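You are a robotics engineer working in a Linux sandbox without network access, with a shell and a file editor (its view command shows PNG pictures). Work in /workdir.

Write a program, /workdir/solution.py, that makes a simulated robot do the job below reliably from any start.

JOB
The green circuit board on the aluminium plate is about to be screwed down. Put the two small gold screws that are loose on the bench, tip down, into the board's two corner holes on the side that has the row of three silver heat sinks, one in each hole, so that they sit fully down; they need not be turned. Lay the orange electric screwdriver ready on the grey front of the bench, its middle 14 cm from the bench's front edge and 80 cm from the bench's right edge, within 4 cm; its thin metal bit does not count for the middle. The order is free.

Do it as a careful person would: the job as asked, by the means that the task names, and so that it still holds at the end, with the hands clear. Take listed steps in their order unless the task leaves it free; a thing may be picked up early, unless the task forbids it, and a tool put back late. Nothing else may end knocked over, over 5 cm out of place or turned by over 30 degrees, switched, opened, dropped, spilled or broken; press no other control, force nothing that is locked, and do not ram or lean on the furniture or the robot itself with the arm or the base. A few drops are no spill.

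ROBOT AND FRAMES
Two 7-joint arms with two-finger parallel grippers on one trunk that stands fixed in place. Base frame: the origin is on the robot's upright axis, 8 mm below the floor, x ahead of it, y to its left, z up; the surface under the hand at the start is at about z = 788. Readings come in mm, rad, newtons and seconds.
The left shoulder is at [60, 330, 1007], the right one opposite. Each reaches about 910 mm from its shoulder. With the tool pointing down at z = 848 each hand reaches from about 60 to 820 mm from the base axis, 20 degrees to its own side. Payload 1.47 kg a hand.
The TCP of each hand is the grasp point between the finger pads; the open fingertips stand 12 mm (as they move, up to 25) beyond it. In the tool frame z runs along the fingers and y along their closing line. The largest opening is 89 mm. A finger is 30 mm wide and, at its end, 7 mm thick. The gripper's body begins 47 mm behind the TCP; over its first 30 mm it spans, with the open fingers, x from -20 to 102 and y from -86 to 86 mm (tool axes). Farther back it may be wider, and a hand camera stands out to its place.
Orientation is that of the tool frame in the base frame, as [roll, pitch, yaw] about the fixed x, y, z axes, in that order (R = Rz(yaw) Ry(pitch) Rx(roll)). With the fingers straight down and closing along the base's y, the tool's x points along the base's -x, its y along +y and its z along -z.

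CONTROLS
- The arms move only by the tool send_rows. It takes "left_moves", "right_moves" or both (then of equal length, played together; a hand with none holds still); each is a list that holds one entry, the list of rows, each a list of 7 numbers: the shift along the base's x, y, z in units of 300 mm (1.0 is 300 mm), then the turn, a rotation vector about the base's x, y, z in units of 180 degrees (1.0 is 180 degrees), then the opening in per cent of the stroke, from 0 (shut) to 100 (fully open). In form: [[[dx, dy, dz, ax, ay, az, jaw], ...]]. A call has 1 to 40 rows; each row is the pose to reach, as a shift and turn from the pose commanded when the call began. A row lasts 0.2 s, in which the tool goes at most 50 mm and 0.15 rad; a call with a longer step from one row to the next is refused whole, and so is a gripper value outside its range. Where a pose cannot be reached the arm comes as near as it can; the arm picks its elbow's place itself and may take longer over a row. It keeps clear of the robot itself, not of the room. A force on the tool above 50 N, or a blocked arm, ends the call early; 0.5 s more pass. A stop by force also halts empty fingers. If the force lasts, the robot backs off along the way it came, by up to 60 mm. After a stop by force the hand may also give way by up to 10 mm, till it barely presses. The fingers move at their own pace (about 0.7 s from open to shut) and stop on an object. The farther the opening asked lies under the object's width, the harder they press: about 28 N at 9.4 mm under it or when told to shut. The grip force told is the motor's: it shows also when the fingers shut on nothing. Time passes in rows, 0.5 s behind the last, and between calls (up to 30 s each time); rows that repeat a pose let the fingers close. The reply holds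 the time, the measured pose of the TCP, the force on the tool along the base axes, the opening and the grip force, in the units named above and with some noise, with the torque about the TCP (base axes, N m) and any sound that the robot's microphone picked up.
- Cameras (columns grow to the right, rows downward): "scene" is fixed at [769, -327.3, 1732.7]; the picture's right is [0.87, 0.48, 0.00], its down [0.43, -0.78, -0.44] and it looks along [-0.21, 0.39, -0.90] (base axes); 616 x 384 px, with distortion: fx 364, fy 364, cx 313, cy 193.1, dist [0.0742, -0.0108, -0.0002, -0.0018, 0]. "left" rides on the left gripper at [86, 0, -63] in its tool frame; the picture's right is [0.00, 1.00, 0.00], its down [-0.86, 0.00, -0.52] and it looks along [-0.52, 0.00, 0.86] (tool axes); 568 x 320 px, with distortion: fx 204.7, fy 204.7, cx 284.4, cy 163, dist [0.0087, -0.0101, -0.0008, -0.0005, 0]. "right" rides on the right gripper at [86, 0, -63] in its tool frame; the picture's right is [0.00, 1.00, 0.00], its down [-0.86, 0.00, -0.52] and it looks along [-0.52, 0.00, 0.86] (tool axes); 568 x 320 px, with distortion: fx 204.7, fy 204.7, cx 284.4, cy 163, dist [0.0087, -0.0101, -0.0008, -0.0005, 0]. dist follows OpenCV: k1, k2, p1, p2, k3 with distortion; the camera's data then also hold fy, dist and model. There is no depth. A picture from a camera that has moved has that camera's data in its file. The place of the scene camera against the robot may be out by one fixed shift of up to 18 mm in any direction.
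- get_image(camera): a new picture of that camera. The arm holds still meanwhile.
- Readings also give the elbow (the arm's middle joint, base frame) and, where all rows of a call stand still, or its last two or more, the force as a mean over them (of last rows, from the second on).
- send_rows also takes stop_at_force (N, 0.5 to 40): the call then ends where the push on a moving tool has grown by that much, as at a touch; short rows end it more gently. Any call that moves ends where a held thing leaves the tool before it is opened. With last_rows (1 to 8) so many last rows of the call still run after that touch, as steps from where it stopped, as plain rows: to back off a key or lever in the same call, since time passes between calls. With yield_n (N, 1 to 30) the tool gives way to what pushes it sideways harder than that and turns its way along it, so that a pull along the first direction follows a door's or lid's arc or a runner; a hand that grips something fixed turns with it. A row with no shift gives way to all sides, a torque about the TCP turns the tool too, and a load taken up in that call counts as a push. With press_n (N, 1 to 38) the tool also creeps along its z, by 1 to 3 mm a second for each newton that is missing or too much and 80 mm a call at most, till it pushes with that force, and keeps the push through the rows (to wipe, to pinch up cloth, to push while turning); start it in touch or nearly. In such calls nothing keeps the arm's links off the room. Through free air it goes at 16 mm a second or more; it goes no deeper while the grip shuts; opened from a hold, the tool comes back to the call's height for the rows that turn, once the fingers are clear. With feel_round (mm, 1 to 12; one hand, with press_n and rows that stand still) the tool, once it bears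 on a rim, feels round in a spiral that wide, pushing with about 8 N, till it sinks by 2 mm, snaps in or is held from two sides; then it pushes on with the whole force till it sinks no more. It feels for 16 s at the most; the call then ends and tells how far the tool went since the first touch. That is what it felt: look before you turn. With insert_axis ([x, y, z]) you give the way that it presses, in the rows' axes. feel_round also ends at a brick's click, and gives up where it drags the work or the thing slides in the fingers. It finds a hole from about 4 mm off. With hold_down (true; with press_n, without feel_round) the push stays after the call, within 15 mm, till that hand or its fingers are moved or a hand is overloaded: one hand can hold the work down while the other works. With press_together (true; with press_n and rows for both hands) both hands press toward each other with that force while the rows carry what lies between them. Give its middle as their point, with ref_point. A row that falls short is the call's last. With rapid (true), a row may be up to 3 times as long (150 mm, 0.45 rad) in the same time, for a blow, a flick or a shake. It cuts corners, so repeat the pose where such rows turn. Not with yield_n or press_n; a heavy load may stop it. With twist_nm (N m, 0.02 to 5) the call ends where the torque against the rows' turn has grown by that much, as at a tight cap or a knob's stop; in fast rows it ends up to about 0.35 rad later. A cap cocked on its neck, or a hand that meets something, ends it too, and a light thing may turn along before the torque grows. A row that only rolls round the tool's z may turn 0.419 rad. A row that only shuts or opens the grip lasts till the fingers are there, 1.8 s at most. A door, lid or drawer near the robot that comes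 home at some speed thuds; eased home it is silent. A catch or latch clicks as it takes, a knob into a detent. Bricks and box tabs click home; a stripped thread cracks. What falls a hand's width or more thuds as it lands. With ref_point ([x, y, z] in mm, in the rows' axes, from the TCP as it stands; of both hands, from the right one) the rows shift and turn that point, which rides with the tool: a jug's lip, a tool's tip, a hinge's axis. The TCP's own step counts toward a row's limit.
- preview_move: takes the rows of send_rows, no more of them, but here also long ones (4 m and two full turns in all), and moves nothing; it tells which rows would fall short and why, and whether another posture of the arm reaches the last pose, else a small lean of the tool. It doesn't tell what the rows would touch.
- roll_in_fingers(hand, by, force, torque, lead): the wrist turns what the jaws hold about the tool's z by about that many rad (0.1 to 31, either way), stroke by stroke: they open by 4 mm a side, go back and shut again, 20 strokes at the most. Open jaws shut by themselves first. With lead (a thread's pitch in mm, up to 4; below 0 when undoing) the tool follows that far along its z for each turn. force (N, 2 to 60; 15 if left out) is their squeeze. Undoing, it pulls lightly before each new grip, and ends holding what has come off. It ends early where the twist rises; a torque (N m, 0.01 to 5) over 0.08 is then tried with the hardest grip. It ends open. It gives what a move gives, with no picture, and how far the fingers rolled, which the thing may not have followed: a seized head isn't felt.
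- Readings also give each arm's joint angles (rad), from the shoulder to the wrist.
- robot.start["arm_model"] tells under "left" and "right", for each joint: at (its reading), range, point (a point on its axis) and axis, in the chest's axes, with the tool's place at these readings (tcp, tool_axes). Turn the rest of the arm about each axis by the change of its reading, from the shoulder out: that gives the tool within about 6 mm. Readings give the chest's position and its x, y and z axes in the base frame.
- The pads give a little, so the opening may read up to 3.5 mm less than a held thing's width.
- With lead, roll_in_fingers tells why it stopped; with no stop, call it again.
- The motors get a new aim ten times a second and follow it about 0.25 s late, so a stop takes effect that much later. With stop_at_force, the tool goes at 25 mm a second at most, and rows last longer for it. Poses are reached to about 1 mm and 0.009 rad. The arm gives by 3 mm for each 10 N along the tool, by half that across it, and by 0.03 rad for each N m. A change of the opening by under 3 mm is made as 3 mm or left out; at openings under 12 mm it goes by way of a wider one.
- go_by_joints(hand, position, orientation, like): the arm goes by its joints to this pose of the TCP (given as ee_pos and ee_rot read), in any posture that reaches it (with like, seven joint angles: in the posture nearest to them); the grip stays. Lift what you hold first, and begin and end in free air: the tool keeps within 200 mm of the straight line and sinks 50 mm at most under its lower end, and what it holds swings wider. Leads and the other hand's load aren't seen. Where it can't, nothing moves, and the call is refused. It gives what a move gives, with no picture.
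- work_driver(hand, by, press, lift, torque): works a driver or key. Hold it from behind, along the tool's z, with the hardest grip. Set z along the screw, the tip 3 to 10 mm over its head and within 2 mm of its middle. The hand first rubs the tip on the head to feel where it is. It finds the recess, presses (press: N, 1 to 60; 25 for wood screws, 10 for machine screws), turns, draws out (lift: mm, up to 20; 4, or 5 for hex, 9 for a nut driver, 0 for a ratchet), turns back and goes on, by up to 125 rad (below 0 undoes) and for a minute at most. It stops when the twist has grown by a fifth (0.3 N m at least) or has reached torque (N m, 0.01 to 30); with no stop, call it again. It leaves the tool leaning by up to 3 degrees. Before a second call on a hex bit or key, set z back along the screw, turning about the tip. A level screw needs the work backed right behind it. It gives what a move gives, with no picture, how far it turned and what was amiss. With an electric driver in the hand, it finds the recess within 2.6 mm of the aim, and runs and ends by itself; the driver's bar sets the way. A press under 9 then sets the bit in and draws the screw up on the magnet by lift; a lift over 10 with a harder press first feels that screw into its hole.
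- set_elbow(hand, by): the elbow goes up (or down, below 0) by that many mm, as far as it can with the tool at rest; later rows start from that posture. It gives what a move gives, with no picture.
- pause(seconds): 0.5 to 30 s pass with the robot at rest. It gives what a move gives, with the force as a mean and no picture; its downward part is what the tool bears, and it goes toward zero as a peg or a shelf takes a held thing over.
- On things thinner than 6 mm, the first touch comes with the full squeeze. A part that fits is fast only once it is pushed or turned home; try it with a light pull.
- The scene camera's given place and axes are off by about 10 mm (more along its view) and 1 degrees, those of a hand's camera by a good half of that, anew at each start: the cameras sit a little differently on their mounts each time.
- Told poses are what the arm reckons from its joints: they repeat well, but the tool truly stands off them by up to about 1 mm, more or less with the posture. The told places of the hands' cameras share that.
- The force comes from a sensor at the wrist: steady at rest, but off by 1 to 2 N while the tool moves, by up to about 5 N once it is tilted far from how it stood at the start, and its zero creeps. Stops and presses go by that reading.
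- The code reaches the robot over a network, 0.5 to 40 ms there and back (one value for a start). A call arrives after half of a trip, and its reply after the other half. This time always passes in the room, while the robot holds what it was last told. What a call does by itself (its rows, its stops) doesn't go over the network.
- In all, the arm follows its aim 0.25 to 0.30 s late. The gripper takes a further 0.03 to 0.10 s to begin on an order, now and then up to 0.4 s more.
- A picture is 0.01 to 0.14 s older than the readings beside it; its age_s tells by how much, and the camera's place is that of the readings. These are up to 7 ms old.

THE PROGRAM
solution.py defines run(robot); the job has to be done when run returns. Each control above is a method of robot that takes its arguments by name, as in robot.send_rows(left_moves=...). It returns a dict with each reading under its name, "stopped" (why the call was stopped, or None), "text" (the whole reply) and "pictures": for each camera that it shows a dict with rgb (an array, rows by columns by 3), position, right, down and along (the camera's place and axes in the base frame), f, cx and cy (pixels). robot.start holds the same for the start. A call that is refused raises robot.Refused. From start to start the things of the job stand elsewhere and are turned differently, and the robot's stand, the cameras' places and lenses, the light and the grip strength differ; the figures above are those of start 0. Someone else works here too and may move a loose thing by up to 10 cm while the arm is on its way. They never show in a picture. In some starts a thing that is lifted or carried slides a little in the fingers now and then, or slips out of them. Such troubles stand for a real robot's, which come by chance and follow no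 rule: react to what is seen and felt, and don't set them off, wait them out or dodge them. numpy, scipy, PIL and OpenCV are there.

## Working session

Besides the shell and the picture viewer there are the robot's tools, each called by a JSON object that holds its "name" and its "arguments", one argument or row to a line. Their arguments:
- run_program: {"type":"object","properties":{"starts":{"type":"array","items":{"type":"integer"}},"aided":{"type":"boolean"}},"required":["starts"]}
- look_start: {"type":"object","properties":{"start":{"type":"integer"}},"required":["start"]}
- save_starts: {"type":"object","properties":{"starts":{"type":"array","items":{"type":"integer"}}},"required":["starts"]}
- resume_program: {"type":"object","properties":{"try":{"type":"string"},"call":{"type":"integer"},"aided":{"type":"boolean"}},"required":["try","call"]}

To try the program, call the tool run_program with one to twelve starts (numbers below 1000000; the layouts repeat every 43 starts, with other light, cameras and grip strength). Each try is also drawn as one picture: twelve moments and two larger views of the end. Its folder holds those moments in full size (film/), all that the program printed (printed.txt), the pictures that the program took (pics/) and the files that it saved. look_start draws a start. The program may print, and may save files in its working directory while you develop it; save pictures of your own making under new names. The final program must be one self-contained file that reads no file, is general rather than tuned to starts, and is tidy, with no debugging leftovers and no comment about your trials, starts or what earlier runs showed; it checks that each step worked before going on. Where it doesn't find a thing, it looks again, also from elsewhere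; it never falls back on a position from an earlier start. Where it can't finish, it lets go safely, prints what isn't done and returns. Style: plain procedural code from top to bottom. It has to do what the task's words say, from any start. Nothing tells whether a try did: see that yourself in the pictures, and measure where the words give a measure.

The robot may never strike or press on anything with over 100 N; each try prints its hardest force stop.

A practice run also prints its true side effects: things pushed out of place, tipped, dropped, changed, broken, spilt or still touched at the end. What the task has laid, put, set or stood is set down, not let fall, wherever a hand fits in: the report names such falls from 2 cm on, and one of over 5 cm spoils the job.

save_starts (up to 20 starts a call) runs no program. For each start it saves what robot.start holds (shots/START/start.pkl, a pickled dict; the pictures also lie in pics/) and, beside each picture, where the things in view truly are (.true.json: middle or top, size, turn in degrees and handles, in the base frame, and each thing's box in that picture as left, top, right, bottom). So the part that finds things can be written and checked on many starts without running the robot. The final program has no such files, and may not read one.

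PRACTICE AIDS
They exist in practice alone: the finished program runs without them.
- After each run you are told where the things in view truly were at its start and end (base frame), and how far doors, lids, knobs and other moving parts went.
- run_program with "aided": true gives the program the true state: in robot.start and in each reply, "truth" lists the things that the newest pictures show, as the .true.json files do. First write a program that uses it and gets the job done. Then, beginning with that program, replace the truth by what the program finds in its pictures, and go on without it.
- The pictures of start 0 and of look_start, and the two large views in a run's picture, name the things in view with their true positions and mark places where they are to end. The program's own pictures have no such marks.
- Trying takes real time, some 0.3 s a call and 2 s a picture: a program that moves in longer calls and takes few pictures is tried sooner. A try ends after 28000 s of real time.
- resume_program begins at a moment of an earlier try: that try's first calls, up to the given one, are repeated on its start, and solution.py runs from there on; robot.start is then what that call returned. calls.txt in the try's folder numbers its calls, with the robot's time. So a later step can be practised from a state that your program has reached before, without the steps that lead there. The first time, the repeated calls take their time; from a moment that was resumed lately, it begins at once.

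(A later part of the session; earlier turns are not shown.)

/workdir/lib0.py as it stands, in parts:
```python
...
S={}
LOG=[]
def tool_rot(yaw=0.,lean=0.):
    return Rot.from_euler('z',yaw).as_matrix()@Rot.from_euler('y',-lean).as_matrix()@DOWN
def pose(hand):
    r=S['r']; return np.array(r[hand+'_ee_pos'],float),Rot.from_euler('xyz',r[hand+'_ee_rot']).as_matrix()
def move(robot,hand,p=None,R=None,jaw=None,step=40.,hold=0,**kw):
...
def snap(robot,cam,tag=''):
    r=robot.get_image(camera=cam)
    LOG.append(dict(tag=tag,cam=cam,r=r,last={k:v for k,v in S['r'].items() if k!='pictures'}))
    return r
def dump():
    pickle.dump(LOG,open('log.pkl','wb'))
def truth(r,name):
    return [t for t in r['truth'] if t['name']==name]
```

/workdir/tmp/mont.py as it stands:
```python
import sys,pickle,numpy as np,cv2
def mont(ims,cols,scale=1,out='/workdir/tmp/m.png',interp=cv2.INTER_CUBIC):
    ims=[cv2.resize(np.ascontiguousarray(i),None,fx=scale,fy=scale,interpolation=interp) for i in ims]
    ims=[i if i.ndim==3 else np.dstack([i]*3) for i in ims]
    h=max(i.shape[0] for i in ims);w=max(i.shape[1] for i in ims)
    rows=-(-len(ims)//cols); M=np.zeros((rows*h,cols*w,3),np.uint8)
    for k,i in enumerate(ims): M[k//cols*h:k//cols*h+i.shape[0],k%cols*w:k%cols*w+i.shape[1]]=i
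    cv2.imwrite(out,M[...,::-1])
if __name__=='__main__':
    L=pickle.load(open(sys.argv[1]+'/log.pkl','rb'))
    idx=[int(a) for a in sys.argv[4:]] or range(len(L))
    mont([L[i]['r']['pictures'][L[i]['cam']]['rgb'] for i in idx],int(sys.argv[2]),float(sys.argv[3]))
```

View /workdir/tmp/m.png

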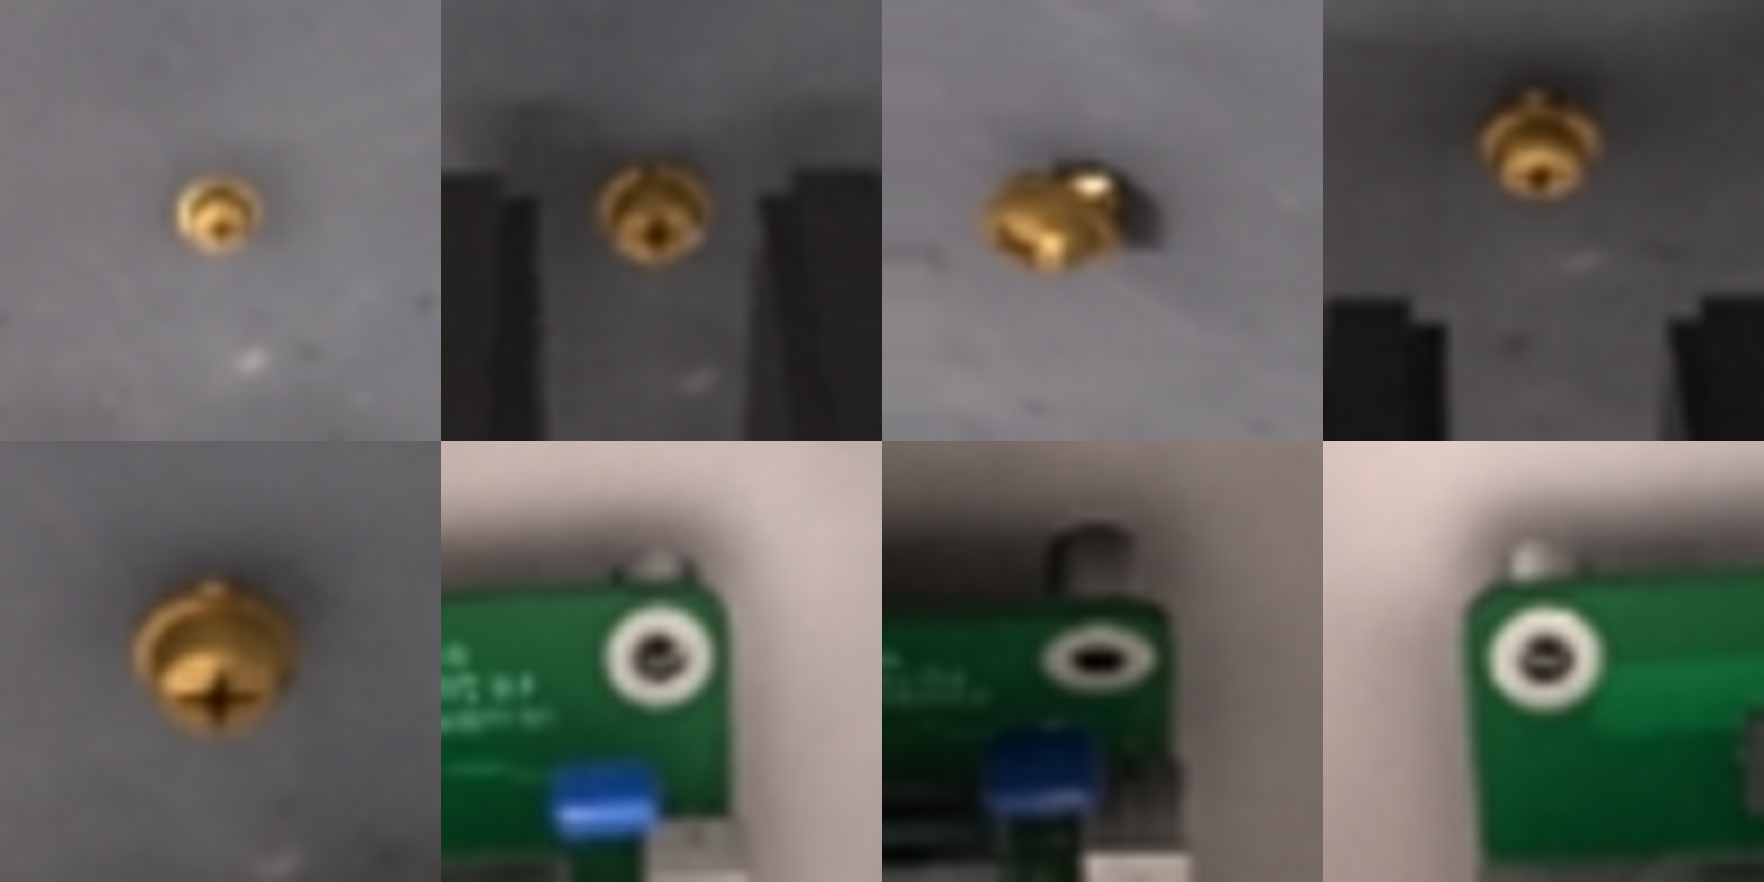

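```bash
cd /workdir; cat > vis0.py <<'E'
from scipy.optimize import least_squares
def camera(pic,X):
    R=np.column_stack([pic['right'],pic['down'],pic['along']])
    return pic['position']+R@X[:3], R@Rot.from_rotvec(X[3:6]).as_matrix()
def project(pic,X,P):
    c,R=camera(pic,X); q=(np.asarray(P,float)-c)@R
    x,y=q[...,0]/q[...,2],q[...,1]/q[...,2]
    k1,k2,p1,p2,k3=pic['dist']; r=x*x+y*y; g=1+r*(k1+r*(k2+r*k3))
    f=1+(X[6] if len(X)>6 else 0)
    return np.stack([pic['cx']+f*pic['f']*(x*g+2*p1*x*y+p2*(r+2*x*x)),pic['cy']+f*pic['fy']*(y*g+p1*(r+2*y*y)+2*p2*x*y)],-1)
def ray(pic,X,uv):
    c,R=camera(pic,X); f=1+(X[6] if len(X)>6 else 0)
    K=np.array([[f*pic['f'],0,pic['cx']],[0,f*pic['fy'],pic['cy']],[0,0,1]])
    n=cv2.undistortPoints(np.asarray(uv,float).reshape(-1,1,2),K,np.array(pic['dist'],float)).reshape(-1,2)
    return c,np.c_[n,np.ones(len(n))]@R.T
def onplane(pic,X,uv,z):
    c,d=ray(pic,X,uv); return c+d*((z-c[2])/d[:,2])[:,None]
def ortho(pic,X,centre,half,res,img=None,B=np.eye(3)):
    n=int(round(half/res)); a=np.arange(-n,n+1)*res
    P=np.asarray(centre)+np.stack(np.broadcast_arrays(a[:,None],a[None,:],0.),-1)@B.T
    uv=project(pic,X,P).astype(np.float32)
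    return cv2.remap(pic['rgb'].astype(np.float32) if img is None else img,uv,None,cv2.INTER_CUBIC),P
def ring(pic,X,guess,search=8):
    res=.1
    im,P=ortho(pic,X,guess,search+4.8,res)
    a=np.arange(-48,49)*res; r=np.hypot(a[:,None],a)
    T=cv2.GaussianBlur(((r>2)&(r<4)).astype(np.float32),(0,0),4); M=(r<4.8).astype(np.float32)
    sc=cv2.matchTemplate(im[...,0].copy(),T,cv2.TM_CCOEFF_NORMED,mask=M); sc=np.nan_to_num(sc,nan=0,posinf=0,neginf=0)
    i,j=np.unravel_index(sc.argmax(),sc.shape)
    return project(pic,X,P[i+48,j+48]),sc[i,j]
def gold(pic,X,guess,search=25):
    im=pic['rgb'].astype(np.float32); g=(im[...,0]-im[...,2])/(im[...,0]+im[...,2]+20)
    n,lab,st,ce=cv2.connectedComponentsWithStats((g>.22).astype(np.uint8))
    uv=project(pic,X,guess); d=np.linalg.norm(ce-uv,axis=1); d[0]=1e9; d[st[:,4]<6]=1e9
    k=d.argmin(); return (ce[k],st[k,4]) if d[k]<search else (None,0)
def bundle(obs,pts,nf=6):
    def res(v):
        X=v[:nf];Q=v[nf:].reshape(-1,3)
        return np.concatenate([(project(p,X,Q[k])-uv)/.25 for p,k,uv in obs]+[X/np.array([6,6,6,.01,.01,.01,.01])[:nf]])
    s=least_squares(res,np.r_[np.zeros(nf),np.ravel(pts)],x_scale='jac',loss='soft_l1',f_scale=2)
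    sd=np.sqrt(np.diag(np.linalg.inv(s.jac.T@s.jac)))
    return s.x[:nf],s.x[nf:].reshape(-1,3),s.fun[:-nf].reshape(-1,2)*.25,sd
E
cat > tmp/a.py <<'E'
import sys; sys.path.insert(0,'tmp')
from mont import *
exec(open('lib0.py').read());exec(open('vis0.py').read())
np.set_printoptions(precision=4,suppress=True)
L=pickle.load(open('runs/002_start0/log.pkl','rb'))
pics=[l['r']['pictures'][l['cam']] for l in L]
X=np.zeros(6)
pts=np.array([[707,196,797],[704,29,797],[705,113,797],[522,302,791.]])
obs=[]
for i in [6,7,8,10,11]:
    for k in range(3):
        uv,s=ring(pics[i],X,pts[k]); print(i,k,uv,s); obs.append((pics[i],k,uv))
for i in [2,3,4,5]:
    uv,a=gold(pics[i],X,pts[3]); obs.append((pics[i],3,uv))
for nf in (7,6):
    X,Q,r,sd=bundle(obs,pts,nf); print(X,Q,r.T.round(2),sd,sep='\n')
B=Rot.from_euler('z',np.radians(-1)).as_matrix()
ims=[]
for i,k in [(7,0),(8,0),(10,0),(10,1),(11,1),(7,1)]:
    im=ortho(pics[i],X,Q[k],40,.14,B=B)[0].clip(0,255).astype(np.uint8)
    for t in range(-40,41,10):
        j=int(round((t+40)/.14)); im[j:j+1,::4]=(255,255,0); im[::4,j:j+1]=(255,255,0)
    ims.append(im)
mont(ims,3)
pickle.dump((X,Q),open('tmp/X0.pkl','wb'))
E
python3 tmp/a.py
```

```text
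6 0 [373.6308 130.2656] 0.95584923
6 1 [198.978  139.2901] 0.94336855
6 2 [285.1541 134.812 ] 0.92548513
7 0 [286.6764  96.5463] 0.9588671
7 1 [ 57.9887 109.5437] 0.8950829
7 2 [169.8802 102.875 ] 0.92696595
8 0 [288.7172 183.7837] 0.88907
8 1 [ 53.2343 192.0033] 0.81526506
8 2 [167.7381 188.0889] 0.8336925
10 0 [532.8437  78.4872] 0.91854566
10 1 [285.2058  90.6916] 0.9530603
10 2 [408.567   83.9923] 0.9359444
11 0 [535.6071 172.2621] 0.9212862
11 1 [288.3291 182.3214] 0.905018
11 2 [411.273  177.4439] 0.8791803
[-0.7434  3.153   2.5    -0.0047  0.0138  0.0104  0.0037]
[[706.9978 199.6538 799.0342]
 [704.1233  32.8023 798.9586]
 [705.431  115.9593 799.0449]
 [522.1043 305.1081 789.3043]]
[[-0.1  -0.09 -0.09  0.32  0.11  0.12 -0.2  -0.04 -0.03 -0.04  0.13  0.08
   0.04 -0.12 -0.1  -0.47  0.38 -0.05 -0.01]
 [ 0.04 -0.02  0.02  0.06  0.05  0.01 -0.   -0.03  0.01 -0.14 -0.13 -0.17
   0.06  0.13  0.13 -0.02  0.01 -0.05  0.03]]
[5.7251 3.0085 1.0633 0.0021 0.0017 0.0006 0.0084 1.8327 5.7103 2.3115
 1.8166 5.7021 2.3183 1.843  5.699  2.2737 2.1026 5.7076 2.0777]
[-0.7954  3.931   2.9287 -0.0046  0.0138  0.0104]
[[707.3805 199.5679 799.7026]
 [704.4951  32.7046 799.6326]
 [705.8298 115.8646 799.6952]
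 [522.6356 305.0095 789.8531]]
[[-0.12 -0.06 -0.09  0.33  0.1   0.12 -0.2  -0.04 -0.02 -0.05  0.11  0.07
   0.05 -0.13 -0.1  -0.46  0.39 -0.05 -0.01]
 [ 0.03 -0.02  0.02  0.04  0.05  0.01  0.01 -0.03  0.01 -0.13 -0.14 -0.17
   0.06  0.14  0.14 -0.02  0.02 -0.05  0.03]]
[5.7259 2.4677 0.4627 0.0021 0.0017 0.0006 1.6278 5.709  1.7733 1.622
 5.6999 1.7706 1.62   5.6969 1.757  1.743  5.7054 1.6848]
```

View /workdir/tmp/m.png

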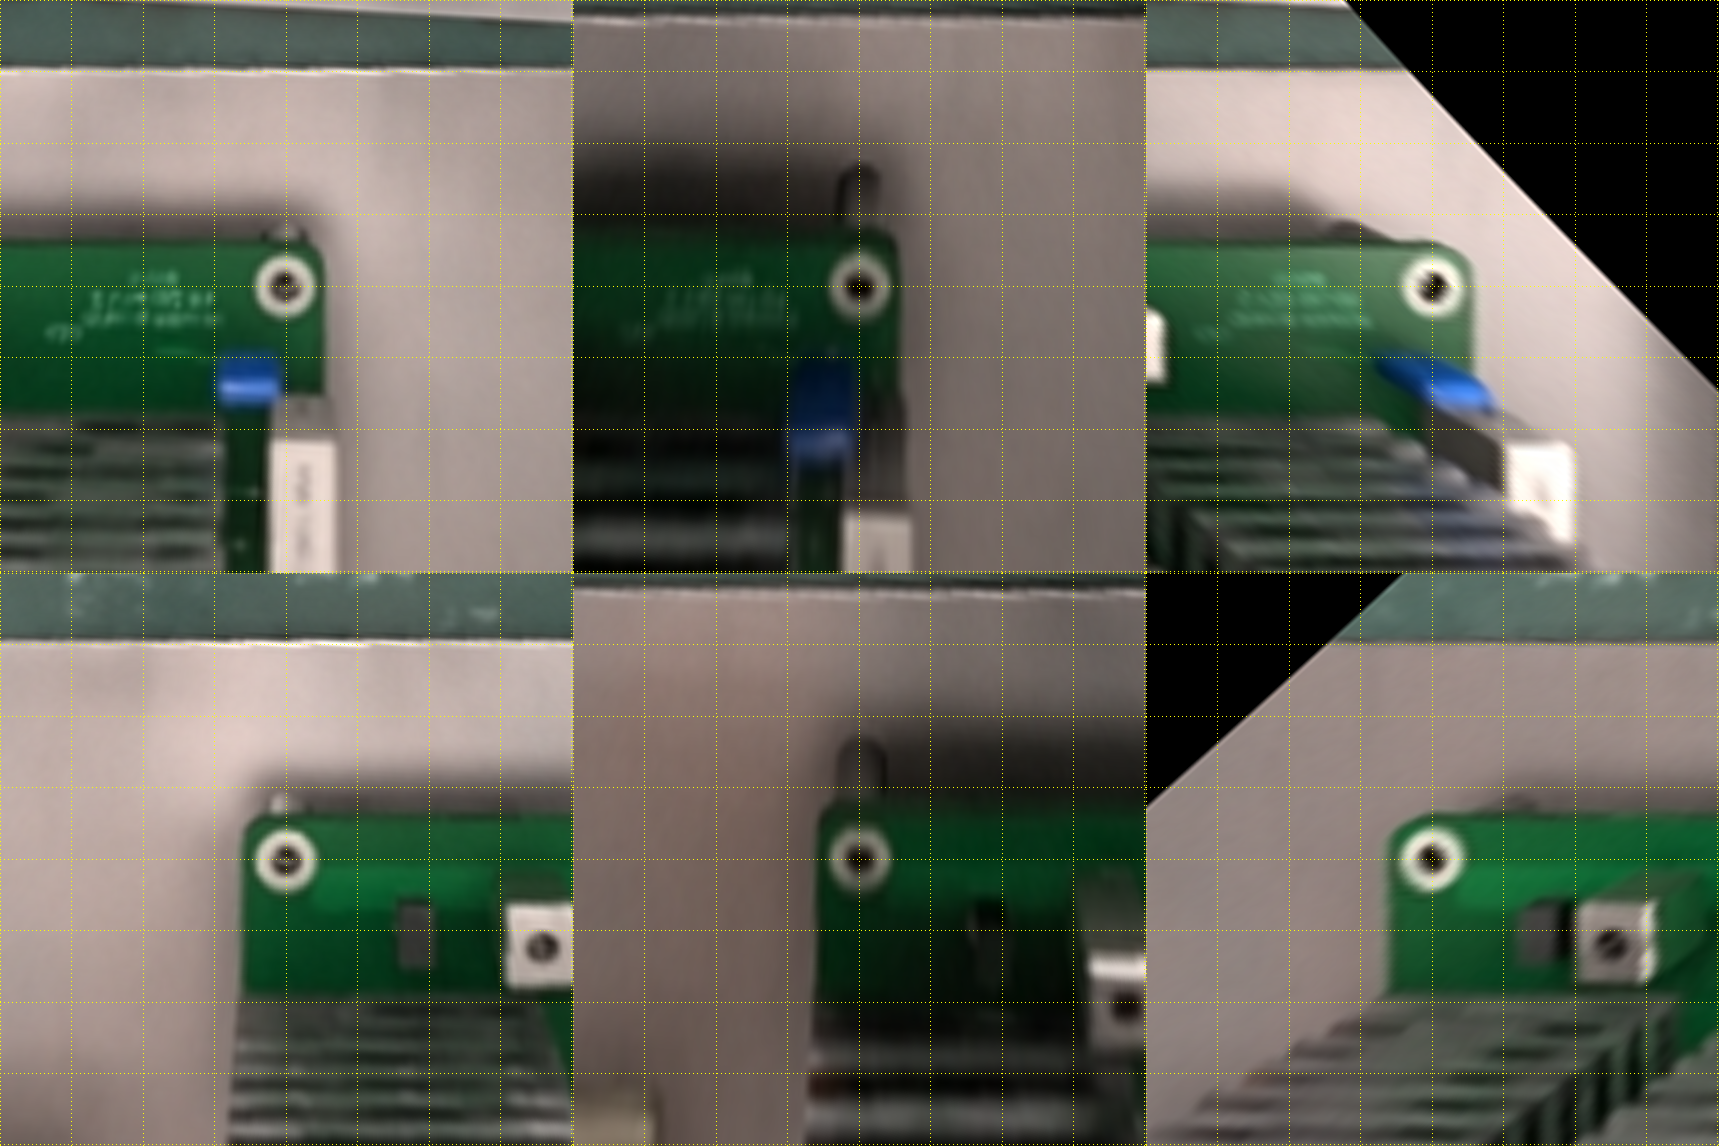

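```bash
cd /workdir; cat lib0.py vis0.py > solution.py; cat >> solution.py <<'E'
np.set_printoptions(precision=4,suppress=True,linewidth=200)
def fine(robot,hand,p,R,tol=.2):
    for i in range(6):
        move(robot,hand,p,R if i<2 else None,step=25)
        if np.linalg.norm(pose(hand)[0]-p)<tol: break
def run(robot):
    S.update(r=robot.start,left=100,right=100)
    hl=np.array([707,196,797.]);hr=np.array([704,29,797.]);s1=np.array([522,302,791.])
    pts=np.array([hl,hr,(hl+hr)/2,s1])
    X=np.zeros(6);obs=[]
    try:
        move(robot,'right',[350,-400,1080],tool_rot(-.5))
        for d,yaw,lean in [([-60,0,130],0,0),([-20,0,110],0,.35),([-60,0,60],0,0),([-70,-30,70],.6,0),([-40,20,120],1.2,0)]:
            move(robot,'left',pts[2]+d,tool_rot(yaw,lean),jaw=15); pic=snap(robot,'left','cal')['pictures']['left']
            for k in range(3):
                uv,s=ring(pic,X,pts[k]); print(k,uv,s)
                if s>.75: obs.append((pic,k,uv))
        R=tool_rot(0.15)
        for d in ([86,0,45],[50,0,32],[-9,0,32]):
            move(robot,'left',s1+d,R); pic=snap(robot,'left','screw')['pictures']['left']
            uv,a=gold(pic,X,s1); obs.append((pic,3,uv))
        X,Q,r,sd=bundle(obs,pts); print(X,Q,r.T.round(2),sd,sep='\n')
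        p=pose('left')[0]
        for ax in range(3):
            for st in (.3,.3,.3,-.3,-.3,-.3,-.3,-.3,-.3,.3,.3,.3):
                d=np.zeros(3);d[ax]=st
                S['r']=robot.send_rows(left_moves=[[[*map(float,d/300),0,0,0,15]]]); print(ax,st,pose('left')[0]-p)
        p=Q[3]-R@[-9,0,32]
        fine(robot,'left',p,R)
        r=move(robot,'left',p-[0,0,16],None,step=1,stop_at_force=3); print(r['text'][:300]); snap(robot,'left','touch')
        for i in range(3): move(robot,'left',pose('left')[0]+[0,0,.4],hold=2)
        move(robot,'left',jaw=0,hold=3); snap(robot,'left','grip')
        move(robot,'left',pose('left')[0]+[0,0,4],step=2); snap(robot,'left','grip')
        move(robot,'left',pose('left')[0]+[0,0,20],step=4); snap(robot,'left','lift')
        print(truth(LOG[-1]['r'],'board screw'))
    finally: dump()
E
```

```text
(no output)
```

{"name": "run_program", "arguments": {
  "starts": [0],
  "aided": true
}}

```text
start 0: the program ran to its end; ended at 59 s after 70 calls; force stops 0; side effects: set screw is still touched; picture: runs/003_start0/film.png
truly, at the start (base frame, mm): near left screw hole top [707.0, 196.0, 797.0], turned -94.0 degrees; near right screw hole top [704.0, 29.0, 797.0], turned -94.0 degrees; electric screwdriver middle [589.0, -227.0, 810.0], turned -95.0 degrees; grey bench front top [480.0, 275.0, 788.0], turned -94.0 degrees; direction switch middle [586.0, -223.0, 834.0], slid to 0.0 (shut 0.0, open 9.0); torque ring middle [596.0, -126.0, 810.0], turned to -0.0 degrees (shut -60.0, open 60.0); screwdriver bit middle [600.0, -85.0, 810.0], turned to -0.0 degrees (shut 0.0, open 360.0); screwdriver trigger middle [616.0, -183.0, 810.0], turned to -0.0 degrees (shut 0.0, open 6.0); air screwdriver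 bit middle [768.0, -116.0, 796.0], turned to 0.0 degrees (shut 0.0, open 360.0); aluminium chassis plate middle [797.0, 86.0, 835.0], turned -91.0 degrees
truly, at the end (base frame, mm): board screw middle [522.0, 301.0, 811.0], turned -103.0 degrees; near left screw hole top [707.0, 196.0, 797.0], turned -94.0 degrees; board screw middle [510.0, 132.0, 786.0], turned -94.0 degrees; near right screw hole top [704.0, 29.0, 797.0], turned -94.0 degrees; electric screwdriver middle [589.0, -227.0, 810.0], turned -95.0 degrees; grey bench front top [480.0, 275.0, 788.0], turned -94.0 degrees; bright blue parts bin middle [683.0, 505.0, 811.0], turned -96.0 degrees; dark blue parts bin middle [757.0, 494.0, 808.0], turned -96.0 degrees; power board middle [778.0, 111.0, 827.0], turned -91.0 degrees; dark green screw box middle [837.0, 463.0, 814.0], turned -96.0 degrees; direction switch middle [586.0, -223.0, 834.0], slid to 0.0 (shut 0.0, open 9.0); aluminium chassis plate middle [797.0, 86.0, 835.0], turned -91.0 degrees; screwdriver bit middle [600.0, -85.0, 810.0], turned to -0.0 degrees (shut 0.0, open 360.0); terminal screw middle [705.0, 658.0, 791.0], turned 107.0 degrees; screwdriver trigger middle [616.0, -183.0, 810.0], turned to -0.0 degrees (shut 0.0, open 6.0); torque ring middle [596.0, -126.0, 810.0], turned to -0.0 degrees (shut -60.0, open 60.0)
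truly, parts that move: direction switch slides from 0 (shut) to 9 (open) mm: 0 at the start, 0 to 0 on the way, 0 at the end; torque ring turns from -60 (shut) to 60 (open) degrees: -0 at the start, -0 to -0 on the way, -0 at the end; screwdriver bit turns from 0 (shut) to 360 (open) degrees: -0 at the start, -0 to -0 on the way, -0 at the end; screwdriver trigger turns from 0 (shut) to 6 (open) degrees: -0 at the start, -0 to -0 on the way, -0 at the end; air screwdriver bit turns from 0 (shut) to 360 (open) degrees: 0 at the start, 0 to 0 on the way, 0 at the end
]
1 -0.3 [ 0.3  0.4 -0.2]
1 -0.3 [ 0.  -1.  -0.1]
1 -0.3 [ 0.1 -0.9 -0.1]
1 0.3 [ 0.1 -0.9 -0.1]
1 0.3 [ 0.1 -0.9 -0.1]
1 0.3 [ 0.1 -0.9 -0.1]
2 0.3 [ 0.1 -0.9 -0.1]
2 0.3 [ 0.1 -0.9 -0.1]
2 0.3 [ 0.1 -0.8  0.8]
2 -0.3 [ 0.1 -0.8  0.7]
2 -0.3 [ 0.1 -0.6 -0.3]
2 -0.3 [ 0.1 -0.7 -0.3]
2 -0.3 [ 0.1 -0.7 -0.3]
2 -0.3 [ 0.1 -0.7 -0.3]
2 -0.3 [ 0.1 -0.8 -1.3]
2 0.3 [ 0.1 -0.8 -1.3]
2 0.3 [-0.5  0.1 -0.2]
2 0.3 [-0.5  0.2 -0.2]
move left [514.  301.3 821.7] err [ 0.3 -0.4 -0.3] [-0.004 -0.001  0.001] F [-0.1, 0.0, 0.0] w 13.7 0.1 None []
move left [514.  301.3 821.7] err [ 0.1 -0.8 -0.4] [0.005 0.004 0.001] F [-0.2, 0.3, 0.0] w 13.7 0.1 None []
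move left [514.  301.3 821.7] err [-0.1  0.7  0.9] [0. 0. 0.] F [0.1, -0.1, -0.1] w 13.7 0.0 None []
move left [514.  301.3 821.7] err [ 0.4 -0.6 -0.3] [0. 0. 0.] F [0.1, 0.0, 0.0] w 13.7 0.2 None []
move left [514.  301.3 821.7] err [-0.1  0.4 -0.3] [0. 0. 0.] F [0.1, 0.0, -0.1] w 13.7 0.0 None []
move left [514.  301.3 821.7] err [-0.3  0.5  0.7] [0. 0. 0.] F [0.1, 0.1, -0.1] w 13.7 0.0 None []
move left [514.  301.3 805.7] err [0.4 0.4 7.2] [0. 0. 0.] F [0.0, 0.2, 0.4] w 13.7 0.0 stopped in row 12 (left hand): the force on the tool changed by as much as was asked; the commanded pose now lies on the row's line, as far along as the tool got []
time: 51.3
left_ee_pos: [514.4, 301.7, 812.9]
left_ee_rot: [3.136, -0.003, -2.991]
left_force: [0.0, 0.2, 0.4]
left_torque: [0.02, 0.02, 0.0]
left_width: 13.7
left_grasp_force: 0.0
left_joint angles: [2.002, -0.597, -1.892, 2.232, -0.778, 0.873, -2.375]
left_elbow: [180.0, 471.0, 1239.9]
right_ee_po
move left [514.4 301.7 813.3] err [ 0.1 -0.2 -0.4] [0. 0. 0.] F [0.0, -0.1, 0.0] w 13.7 0.2 None []
move left [514.5 301.5 813.3] err [0.3 0.3 0.7] [0. 0. 0.] F [0.1, -0.2, -0.1] w 13.7 0.0 None []
move left [514.8 301.8 814.4] err [-0.1 -0.1 -0.5] [0. 0. 0.] F [0.0, -0.1, 0.0] w 13.7 0.0 None []
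move left [514.7 301.7 813.9] err [0.2 0.1 0.5] [ 0.    -0.001 -0.   ] F [0.6, 0.2, 1.5] w 6.6 27.8 None []
move left [514.9 301.8 818.4] err [-0.7 -0.4  0.1] [-0.     0.001  0.   ] F [-0.1, -0.2, -0.1] w 6.6 27.0 None []
move left [514.2 301.4 838.5] err [-0.2  0.2 -0.1] [0. 0. 0.] F [0.0, 0.0, 0.0] w 6.6 27.8 None []
[{'name': 'board screw', 'centre': [522.0, 301.0, 811.0], 'size': [7.0, 7.0, 13.0], 'yaw': -103.0, 'tilt': 16, 'foot_top_z': [803.0, 818.0]}, {'name': 'board screw', 'centre': [510.0, 132.0, 786.0], 'size': [7.0, 7.0, 13.0], 'yaw': -94.0, 'tilt': 0, 'foot_top_z': [780.0, 793.0]}]
```

```bash
cd /workdir; sed -n 1,66p runs/003_start0/printed.txt | cut -c1-200; cat > tmp/a.py <<'E'
import sys; sys.path.insert(0,'tmp')
from mont import *
L=pickle.load(open('runs/003_start0/log.pkl','rb'))
im=lambda i:L[i]['r']['pictures'][L[i]['cam']]['rgb']
def crop(i,x,y,r=36):
    return cv2.getRectSubPix(np.ascontiguousarray(im(i)),(2*r+1,2*r+1),(x,y))
mont([crop(i,289,215) for i in (7,8,9,10,11)]+[crop(5,287,40)],3,7)
for l in L[8:]: print([t for t in l['r']['truth'] if t['name']=='board screw'][0])
E
python3 tmp/a.py
```

```text
move right [ 350. -400. 1080.] err [ 0.9  0.7 -0.2] [-0.    -0.003  0.004] F [-0.1, -0.2, 0.0] w 88.9 0.1 None []
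move left [645.5 112.5 927. ] err [-0.2  0.  -0.1] [0.002 0.003 0.004] F [0.1, -0.2, -0.2] w 13.7 0.0 None []
0 [356.1802 184.5499] 0.82504845
1 [210.6846 183.9647] 0.88497347
2 [283.9954 184.2252] 0.8362748
move left [685.5 112.5 907. ] err [-0.2  0.6  0. ] [ 0.007 -0.001 -0.001] F [-0.2, 0.3, -0.6] w 13.7 0.1 None []
0 [379.0817 125.1711] 0.96295637
1 [186.9992 125.0636] 0.9465624
2 [284.1482 125.1102] 0.9311054
move left [645.5 112.5 857. ] err [ 0.2 -0.7  0.4] [-0.005 -0.003 -0.001] F [-0.1, 0.1, 0.0] w 13.7 0.0 None []
0 [384.3386 232.653 ] 0.88291425
1 [189.7495 232.2737] 0.88423264
2 [287.7062 232.4012] 0.8056928
move left [635.5  82.5 867. ] err [ 0.3  0.7 -0.8] [-0.002 -0.004  0.004] F [0.1, 0.1, -0.2] w 13.7 0.1 None []
0 [341.2391 267.1168] 0.2829258
1 [182.812 196.382] 0.9108606
2 [263.0732 236.701 ] 0.35253337
move left [665.5 132.5 917. ] err [-0.1 -0.5  0.2] [-0.007  0.001  0.001] F [0.3, -0.3, -0.2] w 13.7 0.1 None []
0 [265.6334 200.311 ] 0.5016352
1 [186.7712  41.4074] 0.9124754
2 [237.7499 137.2766] 0.8273157
move left [608. 302. 836.] err [ 0.3 -0.3  0.1] [ 0.    -0.007 -0.001] F [-0.1, 0.1, 0.0] w 13.7 0.0 None []
move left [572. 302. 823.] err [-0.5  0.2  0.5] [ 0.007  0.003 -0.   ] F [-0.4, -0.2, 0.1] w 13.7 0.1 None []
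move left [513. 302. 823.] err [ 0.   0.2 -0.1] [-0.003 -0.002  0.001] F [-0.1, -0.1, -0.1] w 13.7 0.0 None []
[-3.7818  5.3064  2.4566  0.0019  0.0169  0.0076]
[[706.8234 197.4165 799.7852]
 [704.3597  30.3295 799.8695]
 [705.3962 113.5053 799.9055]
 [522.9488 302.6273 789.7272]]
[[-0.02  0.16 -0.01 -0.01  0.15  0.06  0.03 -0.16 -0.1  -0.12  0.08 -0.02 -0.37  0.41  0.01]
 [-0.07  0.09 -0.05  0.09 -0.11 -0.03 -0.03  0.15  0.02 -0.13  0.03  0.07 -0.28  1.39 -0.31]]
[0.5652 1.0452 0.5077 0.0028 0.0027 0.0014 0.9442 0.6386 1.3645 0.3022 0.4747 1.1145 0.43   0.2692 1.2645 0.4621 0.3839 0.8243]
0 0.3 [ 0.3  0.2 -0.1]
0 0.3 [ 0.7 -0.6 -0.4]
0 0.3 [ 0.8 -0.6 -0.4]
0 -0.3 [ 0.8 -0.6 -0.4]
0 -0.3 [ 0.8 -0.6 -0.4]
0 -0.3 [ 0.4  0.5 -0.1]
0 -0.3 [ 0.3  0.5 -0.1]
0 -0.3 [-0.5 -0.1 -0.3]
0 -0.3 [-0.4 -0.1 -0.3]
0 0.3 [-0.4 -0.1 -0.3]
0 0.3 [-0.4 -0.1 -0.3]
0 0.3 [ 0.4  0.4 -0.1]
1 0.3 [ 0.3  0.4 -0.2]
1 0.3 [ 0.3  0.4 -0.2]
1 0.3 [ 0.3  0.4 -0.2]
1 -0.3 [ 0.3  0.4 -0.2]
1 -0.3 [ 0.3  0.4 -0.2]
1 -0.3 [ 0.3  0.4 -0.2]
1 -0.3 [ 0.3  0.4 -0.2]
1 -0.3 [ 0.  -1.  -0.1]
1 -0.3 [ 0.1 -0.9 -0.1]
1 0.3 [ 0.1 -0.9 -0.1]
1 0.3 [ 0.1 -0.9 -0.1]
1 0.3 [ 0.1 -0.9 -0.1]
2 0.3 [ 0.1 -0.9 -0.1]
2 0.3 [ 0.1 -0.9 -0.1]
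2 0.3 [ 0.1 -0.8  0.8]
2 -0.3 [ 0.1 -0.8  0.7]
2 -0.3 [ 0.1 -0.6 -0.3]
2 -0.3 [ 0.1 -0.7 -0.3]
2 -0.3 [ 0.1 -0.7 -0.3]
2 -0.3 [ 0.1 -0.7 -0.3]
2 -0.3 [ 0.1 -0.8 -1.3]
2 0.3 [ 0.1 -0.8 -1.3]
{'name': 'board screw', 'centre': [522.0, 302.0, 786.0], 'size': [7.0, 7.0, 13.0], 'yaw': -94.0, 'tilt': 0, 'foot_top_z': [780.0, 793.0]}
{'name': 'board screw', 'centre': [523.0, 302.0, 787.0], 'size': [7.0, 7.0, 13.0], 'yaw': -103.0, 'tilt': 15, 'foot_top_z': [779.0, 794.0]}
{'name': 'board screw', 'centre': [522.0, 301.0, 791.0], 'size': [7.0, 7.0, 13.0], 'yaw': -103.0, 'tilt': 15, 'foot_top_z': [783.0, 798.0]}
{'name': 'board screw', 'centre': [522.0, 301.0, 811.0], 'size': [7.0, 7.0, 13.0], 'yaw': -103.0, 'tilt': 16, 'foot_top_z': [803.0, 818.0]}
```

View /workdir/tmp/m.png

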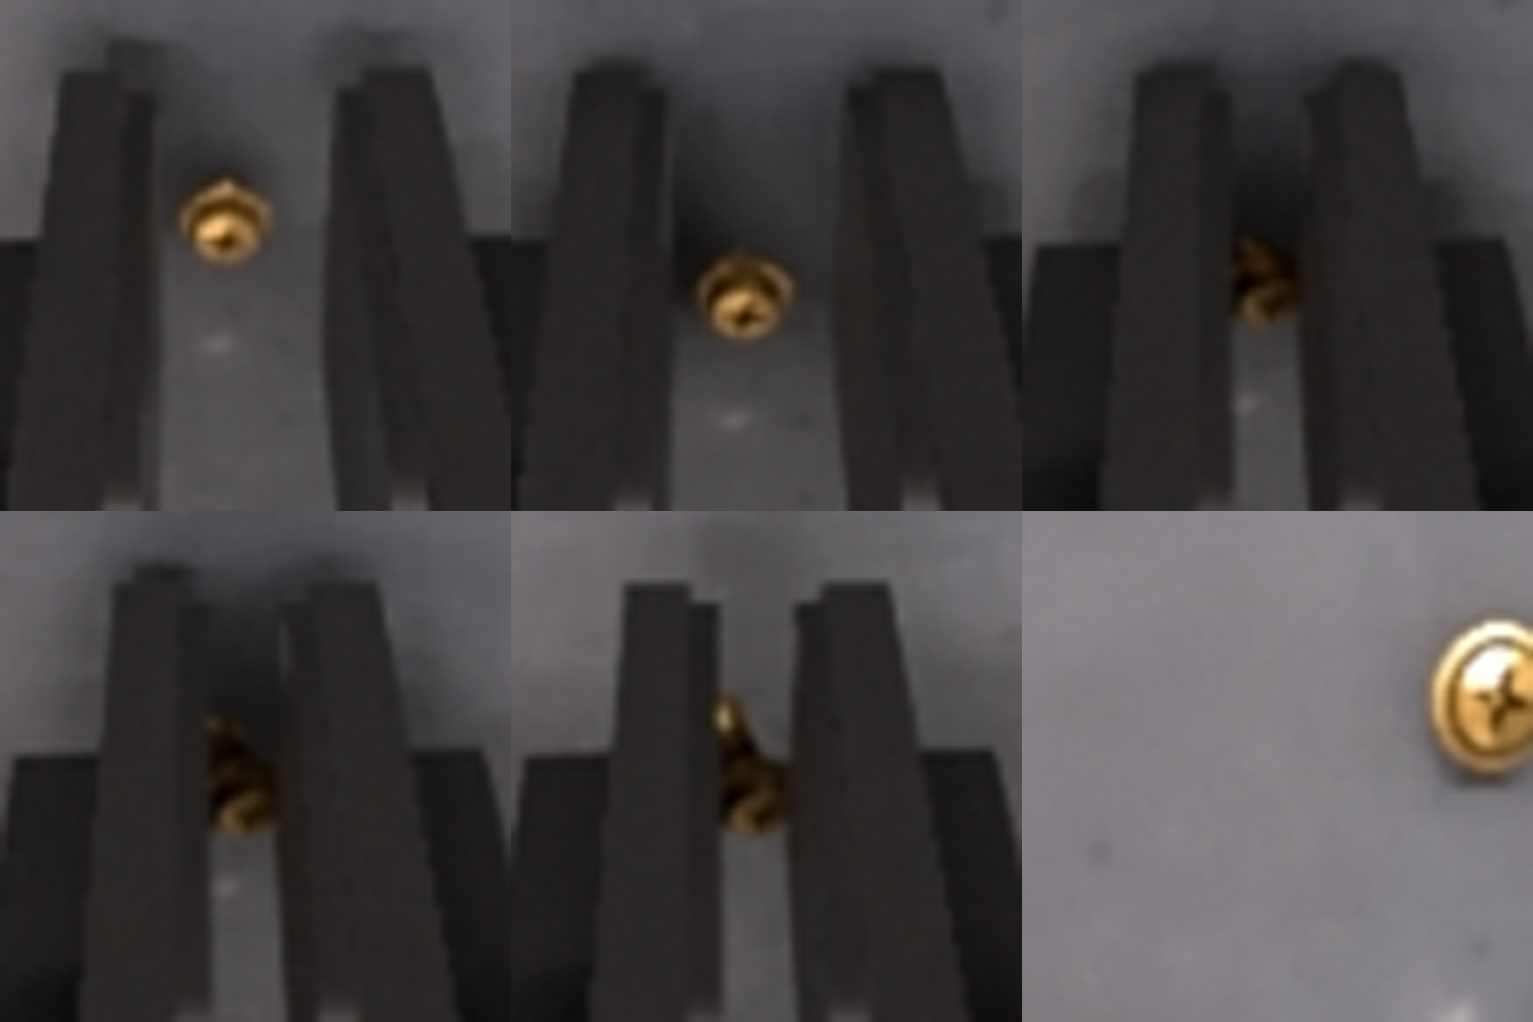

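```bash
cd /workdir; cat lib0.py vis0.py > solution.py; cat >> solution.py <<'E'
np.set_printoptions(precision=4,suppress=True,linewidth=200)
def run(robot):
    S.update(r=robot.start,left=100,right=100)
    R=tool_rot(0.15)
    move(robot,'left',[514,301,830],R,jaw=15)
    D=[]
    for name,kw in [('plain',{}),('stop',dict(stop_at_force=10)),('yield',dict(yield_n=20))]:
        c=np.zeros(3)
        for ax in range(3):
            for st in [.25]*12+[-.25]*12:
                d=np.zeros(3);d[ax]=st;c=c+d
                r=robot.send_rows(left_moves=[[[*map(float,d/300),0,0,0,15]]],**kw)
                D.append((name,c,r['left_ee_pos'],r['left_ee_rot'],r['left_joint angles'],r['time']))
    rng=np.random.default_rng(0)
    T=rng.uniform(-2,2,(20,3))
    for t in list(T)+list(T[::-1]):
        d=t-c;c=t
        r=robot.send_rows(left_moves=[[[*map(float,d/300),0,0,0,15]]])
        D.append(('rand',c,r['left_ee_pos'],r['left_ee_rot'],r['left_joint angles'],r['time']))
    pickle.dump(D,open('D.pkl','wb'))
E
```

```text
(no output)
```

{"name": "run_program", "arguments": {
  "starts": [0]
}}

```text
start 0: the program ran to its end; ended at 200 s after 257 calls; force stops 0; side effects: none; picture: runs/004_start0/film.png
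truly, at the start (base frame, mm): near left screw hole top [707.0, 196.0, 797.0], turned -94.0 degrees; near right screw hole top [704.0, 29.0, 797.0], turned -94.0 degrees; electric screwdriver middle [589.0, -227.0, 810.0], turned -95.0 degrees; grey bench front top [480.0, 275.0, 788.0], turned -94.0 degrees; direction switch middle [586.0, -223.0, 834.0], slid to 0.0 (shut 0.0, open 9.0); torque ring middle [596.0, -126.0, 810.0], turned to -0.0 degrees (shut -60.0, open 60.0); screwdriver bit middle [600.0, -85.0, 810.0], turned to -0.0 degrees (shut 0.0, open 360.0); screwdriver trigger middle [616.0, -183.0, 810.0], turned to -0.0 degrees (shut 0.0, open 6.0); air screwdriver bit middle [768.0, -116.0, 796.0], turned to 0.0 degrees (shut 0.0, open 360.0); aluminium chassis plate middle [797.0, 86.0, 835.0], turned -91.0 degrees
truly, at the end (base frame, mm): near left screw hole top [707.0, 196.0, 797.0], turned -94.0 degrees; near right screw hole top [704.0, 29.0, 797.0], turned -94.0 degrees; electric screwdriver middle [589.0, -227.0, 810.0], turned -95.0 degrees; grey bench front top [480.0, 275.0, 788.0], turned -94.0 degrees; bright blue parts bin middle [683.0, 505.0, 811.0], turned -96.0 degrees; direction switch middle [586.0, -223.0, 834.0], slid to 0.0 (shut 0.0, open 9.0); torque ring middle [596.0, -126.0, 810.0], turned to -0.0 degrees (shut -60.0, open 60.0); screwdriver bit middle [600.0, -85.0, 810.0], turned to -0.0 degrees (shut 0.0, open 360.0); screwdriver trigger middle [616.0, -183.0, 810.0], turned to -0.0 degrees (shut 0.0, open 6.0); dark blue parts bin middle [757.0, 494.0, 808.0], turned -96.0 degrees; power board middle [778.0, 111.0, 827.0], turned -91.0 degrees; dark green screw box middle [837.0, 463.0, 814.0], turned -96.0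 degrees; aluminium chassis plate middle [797.0, 86.0, 835.0], turned -91.0 degrees; air screwdriver bit middle [768.0, -116.0, 796.0], turned to 0.0 degrees (shut 0.0, open 360.0); thermistor wire middle [848.0, 1.0, 843.0]
truly, parts that move: direction switch slides from 0 (shut) to 9 (open) mm: 0 at the start, 0 to 0 on the way, 0 at the end; torque ring turns from -60 (shut) to 60 (open) degrees: -0 at the start, -0 to -0 on the way, -0 at the end; screwdriver bit turns from 0 (shut) to 360 (open) degrees: -0 at the start, -0 to -0 on the way, -0 at the end; screwdriver trigger turns from 0 (shut) to 6 (open) degrees: -0 at the start, -0 to -0 on the way, -0 at the end; air screwdriver bit turns from 0 (shut) to 360 (open) degrees: 0 at the start, 0 to 0 on the way, 0 at the end
move left [514. 301. 830.] err [-0.2  0.1  0.1] [ 0.003  0.004 -0.005] F [-0.1, -0.4, 0.0] w 13.7 0.1 None []
```

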